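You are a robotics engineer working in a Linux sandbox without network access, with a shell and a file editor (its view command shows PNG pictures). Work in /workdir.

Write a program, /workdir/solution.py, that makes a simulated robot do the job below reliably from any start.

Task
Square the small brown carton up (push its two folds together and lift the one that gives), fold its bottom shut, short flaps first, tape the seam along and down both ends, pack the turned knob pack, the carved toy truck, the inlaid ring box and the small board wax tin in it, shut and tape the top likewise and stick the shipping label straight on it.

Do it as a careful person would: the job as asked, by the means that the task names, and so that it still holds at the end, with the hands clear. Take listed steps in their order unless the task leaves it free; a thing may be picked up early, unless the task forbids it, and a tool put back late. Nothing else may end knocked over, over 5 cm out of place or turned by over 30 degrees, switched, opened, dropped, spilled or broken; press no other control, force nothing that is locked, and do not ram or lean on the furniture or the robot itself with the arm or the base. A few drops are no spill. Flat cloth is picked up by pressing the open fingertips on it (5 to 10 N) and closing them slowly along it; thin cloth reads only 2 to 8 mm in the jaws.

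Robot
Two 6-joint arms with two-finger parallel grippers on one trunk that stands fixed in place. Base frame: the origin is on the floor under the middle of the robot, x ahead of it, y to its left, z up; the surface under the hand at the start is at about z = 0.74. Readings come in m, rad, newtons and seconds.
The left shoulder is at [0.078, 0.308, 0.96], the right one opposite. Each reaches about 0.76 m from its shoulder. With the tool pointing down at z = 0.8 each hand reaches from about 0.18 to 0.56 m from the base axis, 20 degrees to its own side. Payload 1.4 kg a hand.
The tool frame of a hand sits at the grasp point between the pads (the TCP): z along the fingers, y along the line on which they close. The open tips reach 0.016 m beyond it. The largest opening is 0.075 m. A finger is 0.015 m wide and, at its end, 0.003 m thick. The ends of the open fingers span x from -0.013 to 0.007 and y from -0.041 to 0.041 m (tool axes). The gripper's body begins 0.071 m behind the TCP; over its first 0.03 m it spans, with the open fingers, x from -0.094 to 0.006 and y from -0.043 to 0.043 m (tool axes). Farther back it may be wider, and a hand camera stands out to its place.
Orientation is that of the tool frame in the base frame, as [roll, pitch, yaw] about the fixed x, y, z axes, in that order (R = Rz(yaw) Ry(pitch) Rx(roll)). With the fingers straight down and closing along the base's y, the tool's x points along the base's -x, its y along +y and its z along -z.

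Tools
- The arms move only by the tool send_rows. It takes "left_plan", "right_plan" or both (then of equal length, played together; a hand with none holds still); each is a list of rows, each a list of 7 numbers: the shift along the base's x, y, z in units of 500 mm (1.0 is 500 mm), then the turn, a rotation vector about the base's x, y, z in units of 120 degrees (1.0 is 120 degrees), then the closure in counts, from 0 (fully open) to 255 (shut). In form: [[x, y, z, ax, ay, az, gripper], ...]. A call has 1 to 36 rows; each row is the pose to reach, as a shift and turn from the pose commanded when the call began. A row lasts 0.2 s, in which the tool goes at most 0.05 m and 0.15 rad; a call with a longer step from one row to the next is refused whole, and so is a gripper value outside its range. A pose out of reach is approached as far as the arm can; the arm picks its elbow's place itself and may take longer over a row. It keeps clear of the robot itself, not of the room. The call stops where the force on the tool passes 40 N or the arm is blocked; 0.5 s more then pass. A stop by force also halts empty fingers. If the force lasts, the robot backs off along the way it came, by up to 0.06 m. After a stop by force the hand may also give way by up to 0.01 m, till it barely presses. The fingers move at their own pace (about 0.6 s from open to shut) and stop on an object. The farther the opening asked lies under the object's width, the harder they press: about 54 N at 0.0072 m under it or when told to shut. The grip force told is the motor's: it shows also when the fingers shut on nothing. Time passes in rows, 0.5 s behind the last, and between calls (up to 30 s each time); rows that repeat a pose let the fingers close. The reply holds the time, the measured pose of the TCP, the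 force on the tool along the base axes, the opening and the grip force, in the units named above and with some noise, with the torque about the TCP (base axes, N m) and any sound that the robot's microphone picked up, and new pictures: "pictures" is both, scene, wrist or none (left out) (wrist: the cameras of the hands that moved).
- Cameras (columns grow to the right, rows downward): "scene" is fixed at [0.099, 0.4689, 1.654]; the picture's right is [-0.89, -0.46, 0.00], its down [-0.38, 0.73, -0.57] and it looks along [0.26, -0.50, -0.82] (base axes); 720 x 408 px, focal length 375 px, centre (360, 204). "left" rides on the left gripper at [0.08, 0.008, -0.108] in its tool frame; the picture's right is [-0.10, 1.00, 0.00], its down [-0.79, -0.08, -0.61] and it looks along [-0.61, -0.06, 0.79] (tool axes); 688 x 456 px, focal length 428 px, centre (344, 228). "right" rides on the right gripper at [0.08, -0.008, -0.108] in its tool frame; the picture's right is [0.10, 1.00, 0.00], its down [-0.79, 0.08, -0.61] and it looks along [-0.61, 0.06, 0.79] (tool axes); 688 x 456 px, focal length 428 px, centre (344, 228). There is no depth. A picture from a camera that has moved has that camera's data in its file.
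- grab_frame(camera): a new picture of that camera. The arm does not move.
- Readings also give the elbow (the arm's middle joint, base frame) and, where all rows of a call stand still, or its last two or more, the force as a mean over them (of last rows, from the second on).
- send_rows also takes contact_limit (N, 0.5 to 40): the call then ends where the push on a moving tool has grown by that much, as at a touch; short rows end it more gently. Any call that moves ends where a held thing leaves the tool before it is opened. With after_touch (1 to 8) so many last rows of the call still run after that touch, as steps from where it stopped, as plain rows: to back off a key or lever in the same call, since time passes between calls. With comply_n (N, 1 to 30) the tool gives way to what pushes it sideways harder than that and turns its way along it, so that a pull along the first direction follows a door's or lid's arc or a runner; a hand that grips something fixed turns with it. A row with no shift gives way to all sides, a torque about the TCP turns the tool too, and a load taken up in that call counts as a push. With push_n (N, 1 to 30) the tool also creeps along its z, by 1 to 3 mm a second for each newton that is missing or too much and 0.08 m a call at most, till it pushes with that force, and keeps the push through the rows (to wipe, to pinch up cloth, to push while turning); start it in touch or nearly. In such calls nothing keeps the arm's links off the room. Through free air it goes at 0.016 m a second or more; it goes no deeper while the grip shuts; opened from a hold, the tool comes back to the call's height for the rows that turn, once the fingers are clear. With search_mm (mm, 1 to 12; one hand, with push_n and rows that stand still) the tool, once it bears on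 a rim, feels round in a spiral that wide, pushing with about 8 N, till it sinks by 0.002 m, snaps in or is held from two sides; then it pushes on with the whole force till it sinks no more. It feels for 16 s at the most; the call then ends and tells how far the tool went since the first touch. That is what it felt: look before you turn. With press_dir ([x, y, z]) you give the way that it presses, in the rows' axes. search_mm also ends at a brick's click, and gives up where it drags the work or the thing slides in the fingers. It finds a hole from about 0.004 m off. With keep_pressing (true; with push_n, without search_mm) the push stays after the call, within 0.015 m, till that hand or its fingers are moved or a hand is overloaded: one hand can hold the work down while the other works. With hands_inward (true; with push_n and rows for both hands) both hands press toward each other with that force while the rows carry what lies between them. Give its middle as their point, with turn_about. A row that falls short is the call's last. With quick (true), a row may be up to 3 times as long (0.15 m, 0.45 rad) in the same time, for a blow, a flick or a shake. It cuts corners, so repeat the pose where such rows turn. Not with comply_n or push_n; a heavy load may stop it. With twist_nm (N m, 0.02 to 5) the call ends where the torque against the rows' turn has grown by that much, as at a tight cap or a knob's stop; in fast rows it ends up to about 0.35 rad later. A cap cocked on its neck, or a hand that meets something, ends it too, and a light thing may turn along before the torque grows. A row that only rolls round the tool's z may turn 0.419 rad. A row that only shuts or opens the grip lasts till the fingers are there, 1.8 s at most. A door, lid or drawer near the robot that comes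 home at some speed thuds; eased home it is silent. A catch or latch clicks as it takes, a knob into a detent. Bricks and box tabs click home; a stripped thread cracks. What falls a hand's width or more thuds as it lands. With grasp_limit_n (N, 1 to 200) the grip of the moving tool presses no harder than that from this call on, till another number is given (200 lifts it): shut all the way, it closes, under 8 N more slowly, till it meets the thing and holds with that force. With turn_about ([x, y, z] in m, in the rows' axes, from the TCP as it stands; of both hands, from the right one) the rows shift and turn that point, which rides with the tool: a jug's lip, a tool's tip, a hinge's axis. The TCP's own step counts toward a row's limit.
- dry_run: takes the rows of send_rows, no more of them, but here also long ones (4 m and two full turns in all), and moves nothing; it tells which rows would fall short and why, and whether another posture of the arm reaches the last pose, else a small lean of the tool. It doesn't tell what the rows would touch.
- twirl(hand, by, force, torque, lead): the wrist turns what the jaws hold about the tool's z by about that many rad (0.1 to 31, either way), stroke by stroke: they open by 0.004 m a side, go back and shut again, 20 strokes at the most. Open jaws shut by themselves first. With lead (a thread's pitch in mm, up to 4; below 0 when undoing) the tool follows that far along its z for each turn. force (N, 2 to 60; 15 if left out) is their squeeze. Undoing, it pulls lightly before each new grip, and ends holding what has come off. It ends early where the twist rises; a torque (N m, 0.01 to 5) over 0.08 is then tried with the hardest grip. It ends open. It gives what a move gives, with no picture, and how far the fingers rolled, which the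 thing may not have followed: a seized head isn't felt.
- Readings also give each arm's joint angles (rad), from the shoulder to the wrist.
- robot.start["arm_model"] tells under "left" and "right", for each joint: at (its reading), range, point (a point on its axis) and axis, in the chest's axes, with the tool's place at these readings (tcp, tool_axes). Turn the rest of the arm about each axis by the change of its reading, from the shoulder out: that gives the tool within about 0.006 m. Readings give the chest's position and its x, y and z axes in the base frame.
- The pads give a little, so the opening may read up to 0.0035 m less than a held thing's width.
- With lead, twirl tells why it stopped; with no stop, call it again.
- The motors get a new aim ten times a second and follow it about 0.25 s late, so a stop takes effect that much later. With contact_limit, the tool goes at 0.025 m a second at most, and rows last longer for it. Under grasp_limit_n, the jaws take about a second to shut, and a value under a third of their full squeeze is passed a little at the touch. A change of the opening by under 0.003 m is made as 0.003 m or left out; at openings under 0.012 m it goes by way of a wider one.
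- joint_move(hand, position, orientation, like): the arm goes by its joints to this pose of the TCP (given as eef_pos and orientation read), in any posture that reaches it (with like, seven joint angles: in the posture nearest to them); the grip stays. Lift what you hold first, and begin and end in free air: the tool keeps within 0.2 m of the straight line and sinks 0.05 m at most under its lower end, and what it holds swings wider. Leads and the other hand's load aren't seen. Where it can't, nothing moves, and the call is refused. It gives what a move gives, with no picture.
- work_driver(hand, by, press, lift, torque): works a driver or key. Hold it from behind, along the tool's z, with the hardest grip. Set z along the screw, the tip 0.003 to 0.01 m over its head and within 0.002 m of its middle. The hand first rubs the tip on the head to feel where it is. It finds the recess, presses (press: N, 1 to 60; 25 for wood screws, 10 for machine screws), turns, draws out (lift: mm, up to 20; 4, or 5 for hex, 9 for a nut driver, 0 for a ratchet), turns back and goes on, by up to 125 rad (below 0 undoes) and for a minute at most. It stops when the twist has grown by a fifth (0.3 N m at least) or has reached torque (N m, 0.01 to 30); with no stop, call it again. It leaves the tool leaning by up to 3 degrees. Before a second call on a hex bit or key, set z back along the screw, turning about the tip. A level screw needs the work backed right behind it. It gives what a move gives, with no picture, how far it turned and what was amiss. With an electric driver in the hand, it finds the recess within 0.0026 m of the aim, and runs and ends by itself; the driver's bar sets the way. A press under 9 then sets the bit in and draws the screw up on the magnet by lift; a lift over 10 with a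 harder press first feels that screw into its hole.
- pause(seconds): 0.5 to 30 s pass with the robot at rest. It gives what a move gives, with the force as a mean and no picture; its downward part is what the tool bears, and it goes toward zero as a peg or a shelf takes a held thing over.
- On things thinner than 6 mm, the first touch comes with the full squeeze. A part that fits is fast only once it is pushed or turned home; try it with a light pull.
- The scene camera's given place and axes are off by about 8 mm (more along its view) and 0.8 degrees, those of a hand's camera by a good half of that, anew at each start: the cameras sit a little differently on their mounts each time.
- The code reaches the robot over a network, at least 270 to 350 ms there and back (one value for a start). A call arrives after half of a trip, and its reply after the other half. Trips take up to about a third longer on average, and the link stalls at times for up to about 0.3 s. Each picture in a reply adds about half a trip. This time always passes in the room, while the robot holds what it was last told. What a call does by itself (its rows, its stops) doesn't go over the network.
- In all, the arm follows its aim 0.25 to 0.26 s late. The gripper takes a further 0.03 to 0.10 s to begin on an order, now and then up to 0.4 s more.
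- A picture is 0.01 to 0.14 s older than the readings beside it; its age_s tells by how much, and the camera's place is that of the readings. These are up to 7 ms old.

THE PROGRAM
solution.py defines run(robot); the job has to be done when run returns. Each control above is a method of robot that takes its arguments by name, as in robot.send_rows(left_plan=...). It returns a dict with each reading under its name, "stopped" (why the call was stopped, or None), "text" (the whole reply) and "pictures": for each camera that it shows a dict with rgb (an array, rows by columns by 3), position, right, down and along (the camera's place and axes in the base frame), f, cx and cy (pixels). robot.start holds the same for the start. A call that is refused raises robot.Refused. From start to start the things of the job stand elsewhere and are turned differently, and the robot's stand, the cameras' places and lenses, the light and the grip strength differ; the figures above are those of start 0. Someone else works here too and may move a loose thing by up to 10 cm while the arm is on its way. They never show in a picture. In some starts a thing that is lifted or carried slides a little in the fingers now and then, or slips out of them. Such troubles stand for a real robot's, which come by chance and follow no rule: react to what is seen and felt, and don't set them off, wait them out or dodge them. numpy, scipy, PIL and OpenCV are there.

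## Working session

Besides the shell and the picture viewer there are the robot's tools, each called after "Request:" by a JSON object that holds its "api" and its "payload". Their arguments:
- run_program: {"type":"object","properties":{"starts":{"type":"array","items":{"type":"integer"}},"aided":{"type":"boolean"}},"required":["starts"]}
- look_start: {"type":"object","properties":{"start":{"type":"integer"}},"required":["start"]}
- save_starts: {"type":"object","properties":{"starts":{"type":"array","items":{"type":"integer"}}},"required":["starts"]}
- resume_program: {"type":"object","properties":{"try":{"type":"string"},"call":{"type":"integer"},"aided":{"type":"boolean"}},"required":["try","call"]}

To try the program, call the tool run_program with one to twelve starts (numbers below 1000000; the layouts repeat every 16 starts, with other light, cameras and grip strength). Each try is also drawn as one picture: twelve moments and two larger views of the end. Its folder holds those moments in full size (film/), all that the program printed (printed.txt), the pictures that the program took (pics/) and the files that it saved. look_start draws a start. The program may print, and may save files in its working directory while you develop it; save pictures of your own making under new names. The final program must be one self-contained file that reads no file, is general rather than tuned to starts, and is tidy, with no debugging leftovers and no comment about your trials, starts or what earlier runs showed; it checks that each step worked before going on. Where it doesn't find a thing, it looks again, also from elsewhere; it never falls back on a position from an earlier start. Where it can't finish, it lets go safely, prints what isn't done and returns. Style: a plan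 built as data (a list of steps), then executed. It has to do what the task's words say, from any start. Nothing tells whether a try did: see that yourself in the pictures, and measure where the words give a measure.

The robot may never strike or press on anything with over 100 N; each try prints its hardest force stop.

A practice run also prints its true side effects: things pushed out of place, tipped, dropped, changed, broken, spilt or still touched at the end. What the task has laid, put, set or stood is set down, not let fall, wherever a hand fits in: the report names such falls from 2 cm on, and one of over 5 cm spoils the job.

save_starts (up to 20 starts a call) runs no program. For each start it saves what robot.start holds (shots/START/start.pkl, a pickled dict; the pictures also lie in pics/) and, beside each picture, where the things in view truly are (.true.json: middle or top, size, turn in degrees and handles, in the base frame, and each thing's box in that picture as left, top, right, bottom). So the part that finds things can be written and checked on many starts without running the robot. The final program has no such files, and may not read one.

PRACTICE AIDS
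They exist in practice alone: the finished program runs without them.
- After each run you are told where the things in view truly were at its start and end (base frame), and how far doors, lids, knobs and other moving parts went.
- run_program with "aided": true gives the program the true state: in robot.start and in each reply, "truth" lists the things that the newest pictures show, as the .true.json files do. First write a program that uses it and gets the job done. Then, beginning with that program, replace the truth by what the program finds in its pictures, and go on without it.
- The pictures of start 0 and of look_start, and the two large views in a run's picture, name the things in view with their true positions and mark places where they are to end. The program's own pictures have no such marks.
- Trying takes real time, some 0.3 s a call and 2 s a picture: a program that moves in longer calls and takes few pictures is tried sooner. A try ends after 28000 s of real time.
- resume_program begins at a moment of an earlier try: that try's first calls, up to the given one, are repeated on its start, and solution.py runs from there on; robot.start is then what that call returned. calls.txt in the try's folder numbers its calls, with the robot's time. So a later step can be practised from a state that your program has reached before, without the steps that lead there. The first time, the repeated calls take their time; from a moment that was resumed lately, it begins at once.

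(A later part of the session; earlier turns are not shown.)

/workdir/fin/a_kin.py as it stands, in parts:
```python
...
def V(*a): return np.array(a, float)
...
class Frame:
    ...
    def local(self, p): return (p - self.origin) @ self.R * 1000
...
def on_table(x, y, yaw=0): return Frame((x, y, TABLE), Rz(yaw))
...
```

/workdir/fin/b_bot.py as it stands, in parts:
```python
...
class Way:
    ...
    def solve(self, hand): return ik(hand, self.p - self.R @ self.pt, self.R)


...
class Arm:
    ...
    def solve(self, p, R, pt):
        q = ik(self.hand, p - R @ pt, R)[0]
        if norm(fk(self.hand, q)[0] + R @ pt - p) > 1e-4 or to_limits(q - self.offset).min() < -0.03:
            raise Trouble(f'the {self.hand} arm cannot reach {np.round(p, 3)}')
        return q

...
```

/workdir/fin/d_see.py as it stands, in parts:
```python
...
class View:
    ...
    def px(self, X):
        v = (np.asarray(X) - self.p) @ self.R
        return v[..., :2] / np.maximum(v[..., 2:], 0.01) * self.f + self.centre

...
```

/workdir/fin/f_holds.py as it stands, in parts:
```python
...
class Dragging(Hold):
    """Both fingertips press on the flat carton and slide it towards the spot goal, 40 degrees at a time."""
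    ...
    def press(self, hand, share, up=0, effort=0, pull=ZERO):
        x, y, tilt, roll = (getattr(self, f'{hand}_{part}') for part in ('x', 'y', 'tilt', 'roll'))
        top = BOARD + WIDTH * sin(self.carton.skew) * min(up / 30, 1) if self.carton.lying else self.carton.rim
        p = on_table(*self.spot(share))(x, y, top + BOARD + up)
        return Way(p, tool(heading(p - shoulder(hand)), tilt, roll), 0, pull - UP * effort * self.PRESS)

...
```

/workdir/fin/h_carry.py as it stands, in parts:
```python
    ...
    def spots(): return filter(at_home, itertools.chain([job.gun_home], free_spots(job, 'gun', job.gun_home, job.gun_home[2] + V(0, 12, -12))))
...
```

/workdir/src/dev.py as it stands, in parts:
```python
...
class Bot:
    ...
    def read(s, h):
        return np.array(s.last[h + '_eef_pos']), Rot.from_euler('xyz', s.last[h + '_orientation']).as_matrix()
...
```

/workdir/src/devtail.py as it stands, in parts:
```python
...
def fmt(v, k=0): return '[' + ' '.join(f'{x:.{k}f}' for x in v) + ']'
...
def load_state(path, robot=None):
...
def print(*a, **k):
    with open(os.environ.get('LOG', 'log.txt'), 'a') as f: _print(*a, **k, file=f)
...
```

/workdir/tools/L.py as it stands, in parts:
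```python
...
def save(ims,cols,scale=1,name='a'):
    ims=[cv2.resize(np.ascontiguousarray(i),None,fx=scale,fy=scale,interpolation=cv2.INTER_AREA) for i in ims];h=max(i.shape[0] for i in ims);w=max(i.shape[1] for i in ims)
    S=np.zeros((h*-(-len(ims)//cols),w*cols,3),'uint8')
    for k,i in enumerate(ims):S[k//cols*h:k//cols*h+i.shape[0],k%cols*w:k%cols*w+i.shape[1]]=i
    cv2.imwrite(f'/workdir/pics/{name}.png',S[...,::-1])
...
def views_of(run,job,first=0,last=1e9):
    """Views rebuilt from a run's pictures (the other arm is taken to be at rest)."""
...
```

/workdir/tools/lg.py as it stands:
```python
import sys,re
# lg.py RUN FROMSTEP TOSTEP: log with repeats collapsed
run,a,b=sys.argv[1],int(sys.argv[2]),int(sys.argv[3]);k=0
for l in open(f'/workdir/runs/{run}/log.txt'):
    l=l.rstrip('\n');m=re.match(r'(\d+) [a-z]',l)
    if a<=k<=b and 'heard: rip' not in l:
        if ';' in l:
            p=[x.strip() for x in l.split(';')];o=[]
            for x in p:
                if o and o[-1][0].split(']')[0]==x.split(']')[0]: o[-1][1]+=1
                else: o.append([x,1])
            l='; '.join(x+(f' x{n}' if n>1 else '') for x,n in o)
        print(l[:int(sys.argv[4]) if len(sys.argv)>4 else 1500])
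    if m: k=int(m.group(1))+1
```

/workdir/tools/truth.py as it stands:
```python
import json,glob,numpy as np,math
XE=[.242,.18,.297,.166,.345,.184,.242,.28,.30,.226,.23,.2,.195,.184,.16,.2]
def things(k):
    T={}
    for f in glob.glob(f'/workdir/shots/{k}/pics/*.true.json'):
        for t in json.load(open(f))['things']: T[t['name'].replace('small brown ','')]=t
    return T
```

View /workdir/pics/a.png

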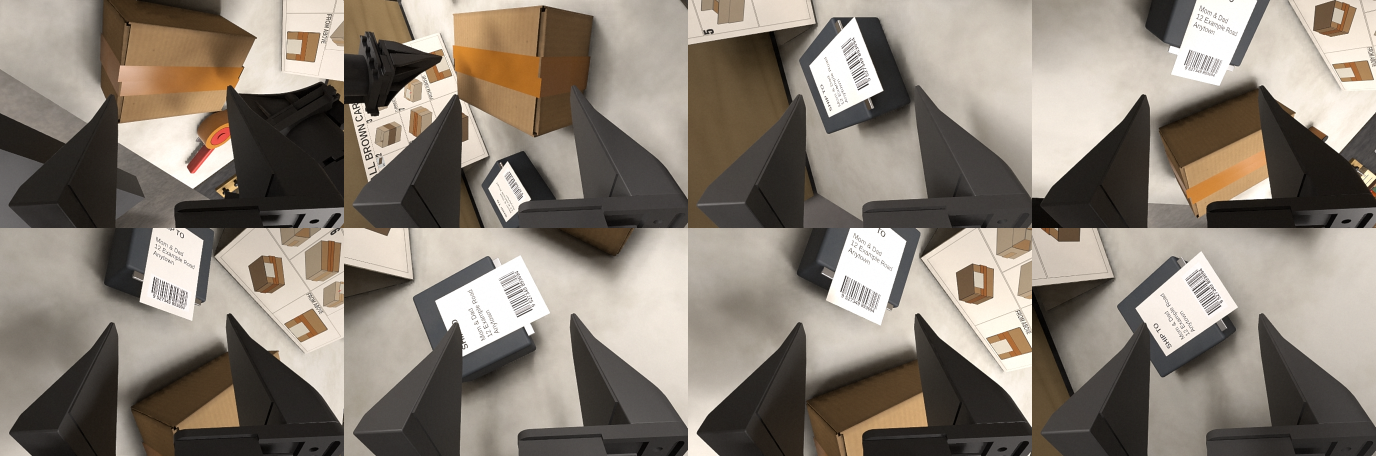

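```bash
cd /workdir; python3 - <<'E'
exec(open('/workdir/tools/L.py').read())
j=load_state('/workdir/runs/100_start59/s17.pkl');vs=views_of('100_start59',j,680,720);ims=[]
at=on_table(*j.spots['feeder'])
for v in [v for v in vs if v.camera=='left'][:6]:
    u,w=np.meshgrid(np.arange(-70,70,.5),np.arange(-80,20,.5));X=at.origin+np.stack([u,w,0*u+75],-1)@at.R.T/1000
    uv=v.px(X).astype('float32');im=cv2.remap(v.rgb,uv[...,0],uv[...,1],cv2.INTER_LINEAR);im[::20,:6]=(255,0,0);ims.append(im);print(fmt(at.local(v.p)))
save(ims,3,1.5)
E
```

```text
[-107 -149 336]
[-70 -358 294]
[-51 -188 219]
[-149 18 295]
[-129 -121 276]
[-87 -24 300]
```

View /workdir/pics/a.png

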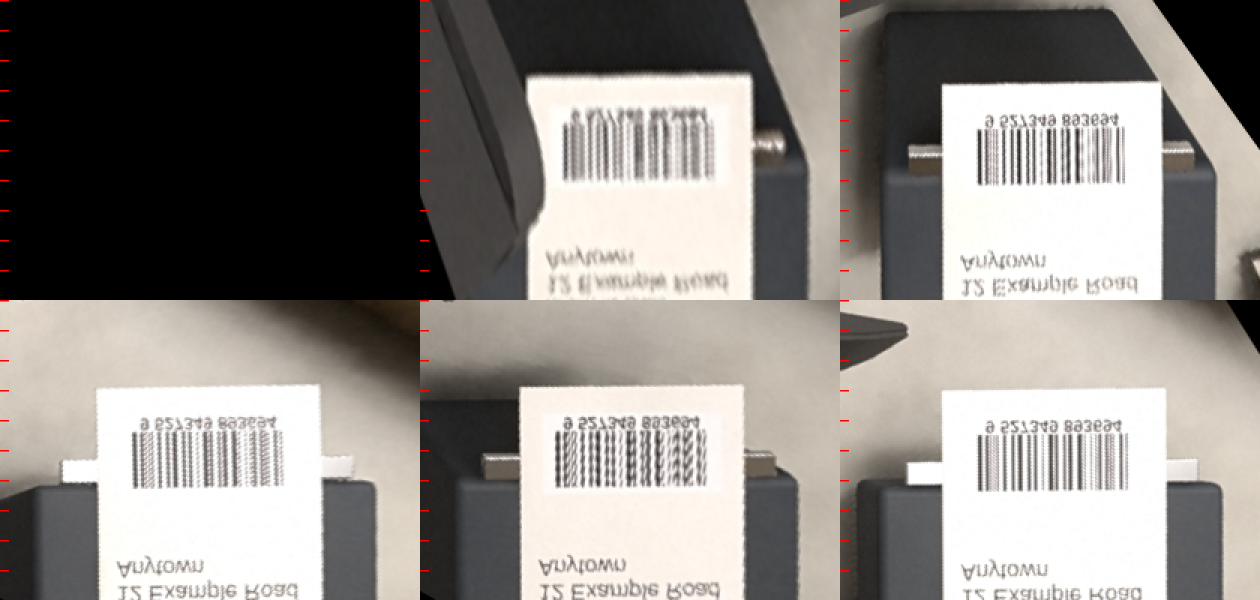

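```bash
cd /workdir; python3 tools/lg.py 100_start56 1 2 150 | grep -v "^#.*F\[-\?[01] -\?[01] -\?[01]\] *\(g[0-9]*\)\? *$" | head -60; python3 tools/lg.py 100_start56 3 5 700 | cut -c1-700 | grep -v "^#"
```

```text
  layout [461 -93 -80] [405 -85 -43] [419 -78 -85] [416 -78 -98] [1.2]
1 choose where to work #39 cpu15 real194 m268 
  Dragging -0.01 -0.00 13 -49 -7 21 -1 141 -21 8 -0 | 0.0
  toy  #39 0.1 l0[376 135 69][373 180 69]
#42 l[-226 -130 78] F[0 0 -1] g59 lW=2 c[482 -115 742]-98/0
  knob #52 0.3 l20[481 71 -154][473 220 -109]
  wax  #65 0.0 l0[297 -25 -152][433 120 -107]
  Dragging -0.01 -0.00 13 -49 -7 21 -1 141 -21 8 -0 | 0.0
#85 l[-53 -11 7] F[0 1 -8] r[140 -24 13] F[-0 1 -10] 
#86 l[-57 -33 8] F[-3 0 -5] r[138 -23 12] F[-5 5 -13] 
  ['[-7 8]', '[39 14]']
#87 l[-58 -33 7] F[-4 -0 -5] r[133 -16 13] F[-7 9 -13] 
  ['[-7 7]', '[32 10]']
#88 l[-60 -34 7] F[-4 -1 -5] r[78 72 24] F[-2 2 -3] 
  ['[-6 5]', '[-62 -32]']
#89 l[-61 -35 6] F[-4 -2 -6] r[84 62 15] F[3 -4 -2] 
#90 l[-59 -34 8] F[-0 0 -5] r[83 58 14] F[0 0 -5] 
  see #100 [459 -109 -102] 0.87 n5 err[-1 -12 -0]0
  Dragging -0.02 0.00 6 -44 -3 21 -0 141 -20 8 1 | 0.0
  Dragging -0.02 0.00 6 -44 -3 21 -0 141 -20 8 1 | 0.0
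#103 l[-44 -3 40] F[0 0 -0] lW=2 c[471 -112 742]-102/0
#105 l[-44 -9 7] F[0 1 -8] r[142 -22 12] F[-0 1 -10] 
#106 l[-54 -28 8] F[-2 2 -6] r[129 6 13] F[-5 9 -14] lW=2 c[467 -110 742]-99/0
  ['[0 8]', '[64 19]']
#107 l[-59 -17 8] F[-3 0 -5] r[69 133 28] F[-2 2 -3] lW=2 c[483 -117 742]-97/0
  ['[-12 6]', '[-72 -14]']
#108 l[-59 -18 7] F[-3 -1 -5] r[76 114 15] F[2 -5 -3] lW=2 c[483 -116 742]-97/0
  ['[-11 5]', '[-52 -12]']
#109 l[-63 -26 6] F[-2 -1 -7] r[88 86 13] F[3 -8 -6] lW=2 c[468 -113 742]-104/0
#110 l[-62 -25 8] F[-0 -0 -5] r[88 86 14] F[-0 0 -5] lW=2 c[467 -113 742]-104/0
#111 l[-61 -32 49] F[-0 -0 1] r[100 63 48] F[-0 0 1] lW=2 c[463 -112 742]-106/0
  see #120 [453 -107 -106] 0.93 n5 err[-2 -11 -0]-0
  Dragging -0.02 0.00 7 -47 0 21 -4 145 -23 8 2 | 0.5
  Dragging -0.02 0.00 7 -47 0 21 -4 145 -23 8 2 | 0.5
#125 l[-46 -4 7] F[0 1 -8] r[146 -26 12] F[-1 1 -10] lW=2 c[462 -112 742]-106/0
#126 l[-50 -41 8] F[-2 -4 -5] r[141 -14 12] F[-3 6 -14] lW=2 c[443 -98 742]-94/0
  ['[-7 9]', '[34 6]']
#127 l[-55 -48 7] F[-2 -4 -7] r[111 49 15] F[-2 4 -6] lW=2 c[450 -87 742]-80/0
  ['[-1 1]', '[-35 -5]']
#128 l[-55 -48 7] F[-2 -4 -7] r[106 57 15] F[1 -2 -4] 
  ['[-1 1]', '[-44 -7]']
#129 l[-55 -49 7] F[-2 -5 -6] r[108 54 13] F[3 -7 -4] 
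#130 l[-55 -47 9] F[0 -1 -5] r[108 53 14] F[-1 1 -6] lW=2 c[448 -87 742]-81/0
#131 l[-53 -51 50] F[-0 0 0] r[126 15 50] F[-0 0 0] lW=2 c[443 -88 742]-85/0
  see #140 [432 -85 -85] 0.94 n5 err[-4 -11 -0]-0
  Squaring 26 63 20 191 29 | 0.7
  Raising 0 45 16 90 0.30 0.00 0.00 | 0.0
  Squaring 26 63 20 191 29 | 0.7
  ledge -117 [1.3 1.3 1.3 1.2 1.1 1.3 0.9 0.9 0.8 3.5 4.1 11.0]
#173 l[22 -125 1] F[0 2 -12] 
    3.5 0.6
#174 r[275 -45 4] F[-1 0 -2] 
#175 r[257 -46 5] F[-2 -0 0] lW=2 c[443 -87 742]-85/0
#176 r[240 -44 71] F[-3 -1 1] lW=28 c[444 -86 742]-85/0
#177 r[6 -46 102] F[0 -0 -1] lW=7 c[448 -42 742]-86/0
  see #185 [439 -37 -87] 0.66 n3 err[-6 -9 -0]-1
  Dragging -0.00 -0.00 1 -44 13 19 0 146 -20 8 3 | 0.0
  Dragging -0.00 0.00 2 -44 13 19 1 146 -20 8 3 | 0.0
  TROUBLE #185 square: the left hand finds no free way
  TROUBLE #186 let_go: the left hand finds no free way
  Raising 0 45 16 90 0.30 0.00 0.00 | 0.0
  see #301 [392 -79 -42] 0.79 n5 sk84 [-1 0 -0 -0] err[-7 -4 0]-0
3 stand it bottom up #301 cpu3 real832 m268 ft=2 lW=84 c[343 -132 866]-42/90
  ShortFolding 33 39 17 -1 -16 21 -2 -15 -116 16 | 0.9
[-2 -5] [3.3 0.0] [-9 5]; [12 16] [2.5 0.6] [-8 4] 15 11; [32 29] [1.9 0.7] [-8 4] 34 22; [52 40] [1.9 0.7] [-10 1] 52 36; [73 58] [1.6 0.5] [-3 -3] 74 48; [107 79] [1.4 0.5] [13 3] 96 29; [128 92] [0.9 1.2] [5 4] 104 23; [130 93] [0.8 2.1] [-0 4] 100 23; #314 NOTE None ['left hand out of reach, approached as far as the arm can: row 1 (row 1: the arm would meet the other arm; short by 0.005', 'right hand out of reach, approached as far as the arm can: row 1 (row 1: the arm would meet the other arm; short by 0.01']
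  #315 realigned right
[130 90] [-0.0 0.1] [-1 6] 98 23; [140 124] [-0.1 -0.3] [-10 -22] 72 22; [169 145] [0.2 0.7] [-10 -1] 69 21; [175 165] [0.2 0.6] [-8 5] 69 14; #323 realigned left
  see #331 [332 -12 -42] 0.79 n5 sk87 [-2 6 -3 84] err[-6 -5 0]0
  TROUBLE #331 fold_short: a short flap does not stay folded
  see #344 [329 -10 -43] 0.72 n5 sk86 [-2 14 -3 84] err[-11 -6 0]-1
  Shifting 0 45 16 90 0.30 0.00 0.00 | 1.7
  see #361 [407 -82 -43] 0.62 n5 sk85 [-2 14 -1 84] err[-13 -3 0]0
  ShortFolding 35 38 17 -0 -25 21 -6 -16 -117 16 | 0.7
[-3] [-0.6] [2] 56 16; [31] [0.1] [-1] 56 23; [55] [0.5] [-4] 56 46; [62] [1.0] [7] 56 53; [63] [1.2] [10] 56 53; [69] [1.2] [7] 56 60; [72] [1.4] [7] 56 64; [76] [1.5] [6] 56 68 x2; [84] [1.8] [4] 56 78; [95] [1.9] [2] 56 96; [104] [2.0] [1] 56 115; [111] [2.2] [7] 56 124; [123] [1.8] [17] 56 126; [158] [0.9] [21] 65 132; see #394 [401 -79 -40] 0.67 n5 sk89 [-2 84 -3 84] err[-6 -5 0]-1
4 fold the short bottom flaps #394 cpu17 real1028 m268 
  LongFolding -1 50 36 18 -71 41 -3 -45 | 0.1
[-5 -3] [0.1 -1.2] [1 1] 56 80; [1 8] [3.8 1.8] [4 9] 56 80; [-3 15] [4.9 1.6] [3 13] 56 80; [-9 23] [5.2 1.4] [2 12] 56 80 x4; [-9 24] [5.4 1.4] [0 12] 57 80 x19; [-9 25] [5.3 1.3] [0 12] 57 80 x3; [-8 25] [5.4 1.3] [-3 12] 57 80; [-9 25] [5.3 1.3] [-1 12] 57 80 x4; see #445 [399 -76 -44] 0.75 n5 sk88 [0 84 0 84] err[-7 -4 0]0
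  ShortFolding 36 38 18 -1 -24 21 -4 -16 -115 16 | 0.8
[-5 -3] [0.9 -0.7] [-1 3] 56 80; [23 36] [0.7 -0.1] [-10 -5] 56 80; [45 75] [0.4 0.0] [-10 -17] 56 80; [64 93] [0.6 0.3] [-1 -15] 60 94; [81 106] [0.8 0.6] [0 -13] 77 108; [99 114] [0.9 1.2] [3 -8] 96 118; [123 128] [0.7 1.7] [1 0] 122 134; [143 150] [0.7 1.4] [1 4] 143 153; [150 157] [1.0 1.7] [-3 -0] 150 157; [151 157] [1.0 1.8] [-3 -0] 152 158; [154 157] [1.1 1.9] [-3 -0] 155 158; see #473 [399 -74 -43] 0.76 n5 sk85 [2 84 1 84] err[-12 -4 0]0
  TROUBLE #473 fold_long: a long flap does not stay folded
  see #485 [398 -75 -43] 0.70 n5 sk86 [2 84 -0 84] err[-11 -6 0]-0
  LongFolding -1 51 36 20 -68 40 -2 -40 | 0.2
[-3 -5] [-0.1 2.4] [0 -0] 98 98; [16 11] [0.8 2.0] [2 2] 14 13 97 96; [39 30] [0.5 1.2] [-0 -0] 34 30 94 96; [56 48] [0.7 1.3] [-3 -1] 50 47 94 96; [69 65] [0.8 1.4] [-4 -2] 64 64 94 96; [77 83] [0.9 1.2] [-6 -3] 72 82 94 96; [81 86] [0.9 1.3] [-7 -2] 76 86 94 96; see #507 [399 -78 -44] 0.80 n5 sk86 [50 84 44 84] err[-9 -3 0]-1
5 fold the long bottom flaps #507 cpu11 real1254 m268 
```

```bash
cd /workdir; python3 tools/lg.py 100_start47 15 15 170 | sed -n 8,50p; python3 tools/lg.py 100_start49 4 5 900 | grep -v "^#"
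```

```text
#581 r[152 19 258] F[0 1 1] g22 
#582 l[-68 -1 106] F[1 0 -14] g39 bt=90 ft=90 lt=91 lW=88 rt=91 c[476 -28 792]-43/90
#583 r[115 -1 51] F[-5 1 -1] g22 l[-68 -1 106] F[3 0 -16] g39 
#584 r[115 -2 77] F[-5 -0 1] g22 
#585 r[116 -2 85] F[-4 -1 1] g22 
#586 r[116 -2 92] F[-4 0 0] g22 
#587 r[116 -2 97] F[-4 0 0] g22 
#588 r[116 -2 101] F[-4 -0 1] g22 
#589 r[103 3 114] F[-3 0 -1] g22 
#590 r[76 0 115] F[1 -0 -7] g22 l[-69 -2 105] F[0 0 -16] g39 
#591 r[52 -1 114] F[-0 -0 -5] g22 
#592 l[-63 -2 132] F[1 0 -0] g40 bt=68 ft=90 lt=91 lW=88 rt=90 c[476 -28 792]-43/90
#593 l[-19 53 104] F[0 -0 -15] bt=53 ft=90 lt=91 lW=88 rt=90 c[476 -28 792]-43/90
#594 r[-98 -8 113] F[-0 1 -6] g22 
#595 r[-135 -1 87] F[0 0 0] g22 
#596 r[-123 -3 86] F[5 0 0] g22 l[-22 52 102] F[-3 -0 -16] 
#597 r[-124 -0 52] F[5 -0 0] g22 
#598 r[-128 2 55] F[6 1 -1] g22 
#599 r[-130 7 60] F[6 1 -2] g22 
#600 r[-132 13 65] F[6 0 -2] g22 
#601 r[-148 -4 49] F[0 0 1] g22 l[-19 52 104] F[0 0 -16] 
#602 l[-19 52 148] F[-1 1 1] bt=53 ft=67 lt=91 lW=88 rt=89 c[482 -32 792]-43/90
#604 r[-149 -3 160] F[0 1 0] g22 bt=53 ft=53 lt=91 lW=88 rt=89 c[482 -32 792]-43/90
#607 r[319 -410 52] F[-0 -0 -5] g22 
#608 r[317 -403 29] F[-1 -1 -7] g22 
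#609 r[315 -406 26] F[-1 -2 -10] g22 
#610 r[315 -413 29] F[-1 -2 -7] g22 
#611 r[308 -427 20] F[-0 0 -1] g55 
#612 r[306 -431 80] F[-0 -0 1] g55 
  see #621 [419 -94 -44] 0.63 n5 sk90 [56 84 54 84] err[-2 -11 2]-1
  tape [1.40 0.27 3.05 0.18 0.34] bt=53 ft=53 lt=91 lW=88 rt=89 c[482 -32 792]-43/90
  TROUBLE #621 tape: the tape does not lie as it should
#622 l[-123 156 305] F[-0 0 1] r[-84 -118 358] F[2 0 -2] 
  see #633 [420 -94 -44] 0.81 n5 sk90 [54 84 55 84] err[-2 -11 2]-1
#646 r[314 -415 73] F[1 0 -2] g55 
#647 r[313 -412 51] F[1 0 -1] g55 
#648 r[316 -413 53] F[1 0 -2] g55 
#649 r[314 -405 27] F[1 0 -1] g55 
#650 r[314 -405 27] F[1 0 -1] g22 
#651 r[314 -404 79] F[1 -0 -1] g22 
  Taping 81 40.00 -63 29 -16 52 -43 29 -40 | 0.1
#653 l[-64 -1 173] F[0 0 1] 
#654 l[-65 -1 173] F[1 0 0] 
  ShortFolding 29 36 23 -3 -8 17 -4 -13 -114 11 | 0.2
[-4 -6] [-0.3 0.3] [-0 1]; [12 13] [1.2 1.0] [0 3] 13 14; [26 30] [1.1 0.8] [1 4] 27 29; [43 42] [0.8 0.8] [-1 1] 42 41; [56 51] [0.7 0.8] [-3 1] 54 51; [71 71] [0.5 0.5] [-6 -4] 68 69; [82 89] [0.5 0.7] [-8 -6] 79 85; [90 104] [0.6 1.1] [-9 -9] 87 101; [104 118] [0.6 1.5] [-6 -12] 101 116; [128 133] [0.4 1.6] [-7 -12] 123 134; [131 148] [0.9 1.6] [-4 -8] 128 145; [130 158] [1.0 1.5] [-4 -2] 130 152; see #198 [397 -175 -45] 0.83 n5 sk88 [-2 84 -1 84] err[-8 -4 0]-1
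4 fold the short bottom flaps #198 cpu4 real711 m268 
  LongFolding -4 51 33 29 -83 40 0 -55 | 0.1
[-5 -5] [-0.0 -0.6] [3 2] 79 92; [14 14] [1.0 0.8] [4 1] 13 16 80 92; [13 22] [2.0 1.7] [7 14] 15 19 80 92; [17 27] [2.4 2.2] [8 28] 19 18 81 92; see #218 [401 -173 -47] 0.77 n5 sk91 [7 84 7 84] err[-8 -4 0]-0
  ShortFolding 36 35 23 -1 -4 17 -1 -14 -118 12 | 0.9
[-7 -5] [-0.0 -0.2] [-1 1] 79 92; [23 34] [0.2 -0.1] [-10 -2] 79 92; [46 72] [0.1 -0.1] [-6 -15] 79 92; [69 96] [0.3 -0.1] [-2 -12] 79 94; [96 112] [0.3 0.2] [1 -12] 95 110; [114 133] [0.6 0.6] [-3 -13] 112 130; [124 143] [0.8 0.7] [-4 -11] 122 139; [134 153] [0.8 0.7] [-5 -7] 133 150; [144 155] [0.8 0.8] [-5 -1] 145 151; [150 156] [0.9 0.9] [-4 -1] 150 152; [152 156] [1.0 0.9] [-4 0] 152 152; [155 156] [1.0 1.0] [-4 0] 156 152; see #245 [403 -171 -48] 0.71 n5 sk91 [6 84 9 84] err[-8 -3 0]-1
  TROUBLE #245 fold_long: a long flap does not stay folded
  see #257 [402 -173 -47] 0.81 n5 sk90 [7 84 7 84] err[-8 -5 0]-0
  LongFolding -4 51 31 32 -81 41 2 -54 | 0.2
[-5 -1] [-0.0 -1.1] [4 -3] 95 92; [19 17] [0.7 0.8] [4 -5] 17 18 95 92; [38 32] [0.7 0.5] [2 -2] 32 34 95 92; [60 48] [0.8 0.5] [-2 -2] 53 48 95 92; [77 63] [1.0 0.4] [-3 -4] 74 62 95 92; [86 75] [1.1 0.5] [-2 -6] 84 73 95 92; [92 81] [1.2 0.5] [-2 -6] 90 79 95 92; see #280 [401 -175 -47] 0.78 n5 sk88 [46 84 54 84] err[-10 -5 0]0
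5 fold the long bottom flaps #280 cpu14 real875 m268 
```

```bash
cd /workdir; python3 - <<'E'
exec(open('/workdir/tools/lays.py').read())
j=load_state('/workdir/runs/100_start56/s2.pkl');print({k:fmt(v*V(1000,1000,1)) for k,v in j.spots.items()},j.carton.spot)
for k,t in j.T.items():
    if 'centre' in t and 'carton ' not in k: print(k,t['centre'],t.get('yaw'),t.get('size'))
h=Dragging([-0.01,0,13,-49,-7,21,-1,141,-21,8,0],carton=j.carton,goal=j.layout.flat)
for s in (0,.5,1):
    w=h.press('right',s);q=w.solve('right')[0];print(fmt(w.p*1000),fmt(np.degrees(q)),fmt(w.R[:,2],2),fmt(np.degrees(j.arms['right'].offset),1))
import glob
fs=sorted(glob.glob('/workdir/runs/100_start56/pics/*.png'),key=lambda f:int(os.path.basename(f).split('_')[0]))
fs=[f for f in fs if 90<=int(os.path.basename(f).split('_')[0])<=112];print([os.path.basename(f) for f in fs])
save([cv2.imread(f)[...,::-1] for f in fs[:6]],3,0.65)
E
ls runs/100_start56/film; sed -n 84,90p runs/100_start56/calls.txt
```

```text
{'feeder': '[630 36 -101]', 'leaflet': '[715 -330 5]', 'gun': '[521 -543 25]', 'knob pack': '[481 71 -154]', 'toy truck': '[376 135 69]', 'ring box': '[548 168 -131]', 'wax tin': '[297 -25 -152]'} [  0.471398    -0.11160137 -98.09962254]
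carton [0.482, -0.115, 0.742] -98.0 [0.22, 0.101, 0.004]
turned knob pack [0.491, 0.068, 0.758] -153.0 [0.08, 0.048, 0.036]
carved toy truck [0.386, 0.133, 0.759] -110.0 [0.092, 0.044, 0.038]
inlaid ring box [0.56, 0.164, 0.759] 139.0 [0.052, 0.052, 0.038]
small board wax tin [0.309, -0.029, 0.755] -174.0 [0.056, 0.056, 0.03]
shipping label [0.639, 0.031, 0.815] -102.0 [0.076, 0.114, 0.0]
label feeder [0.665, 0.026, 0.777] -102.0 [0.12, 0.118, 0.075]
red tape gun [0.535, -0.545, 0.769] 22.0 [0.307, 0.125, 0.058]
[431 -248 747] [8 39 104 29 90 -0] [0.14 0.02 -0.99] [0.1 -0.6 0.8 1.6 -1.0 0.1]
[453 -246 747] [8 43 97 32 90 -0] [0.14 0.02 -0.99] [0.1 -0.6 0.8 1.6 -1.0 0.1]
[465 -236 747] [9 45 93 34 90 -0] [0.14 0.02 -0.99] [0.1 -0.6 0.8 1.6 -1.0 0.1]
[]
00_0s.png
01_139s.png
02_282s.png
03_588s.png
04_907s.png
05_1134s.png
06_1566s.png
07_1849s.png
08_2118s.png
09_2393s.png
10_2624s.png
11_2782s.png
84 206.4 s send_rows
85 209.2 s send_rows
86 213.4 s send_rows
87 215.0 s send_rows
88 216.4 s send_rows
89 218.1 s send_rows
90 219.7 s send_rowsTraceback (most recent call last):
  File "<stdin>", line 11, in <module>
  File "<string>", line 5, in save
ValueError: max() iterable argument is empty
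```

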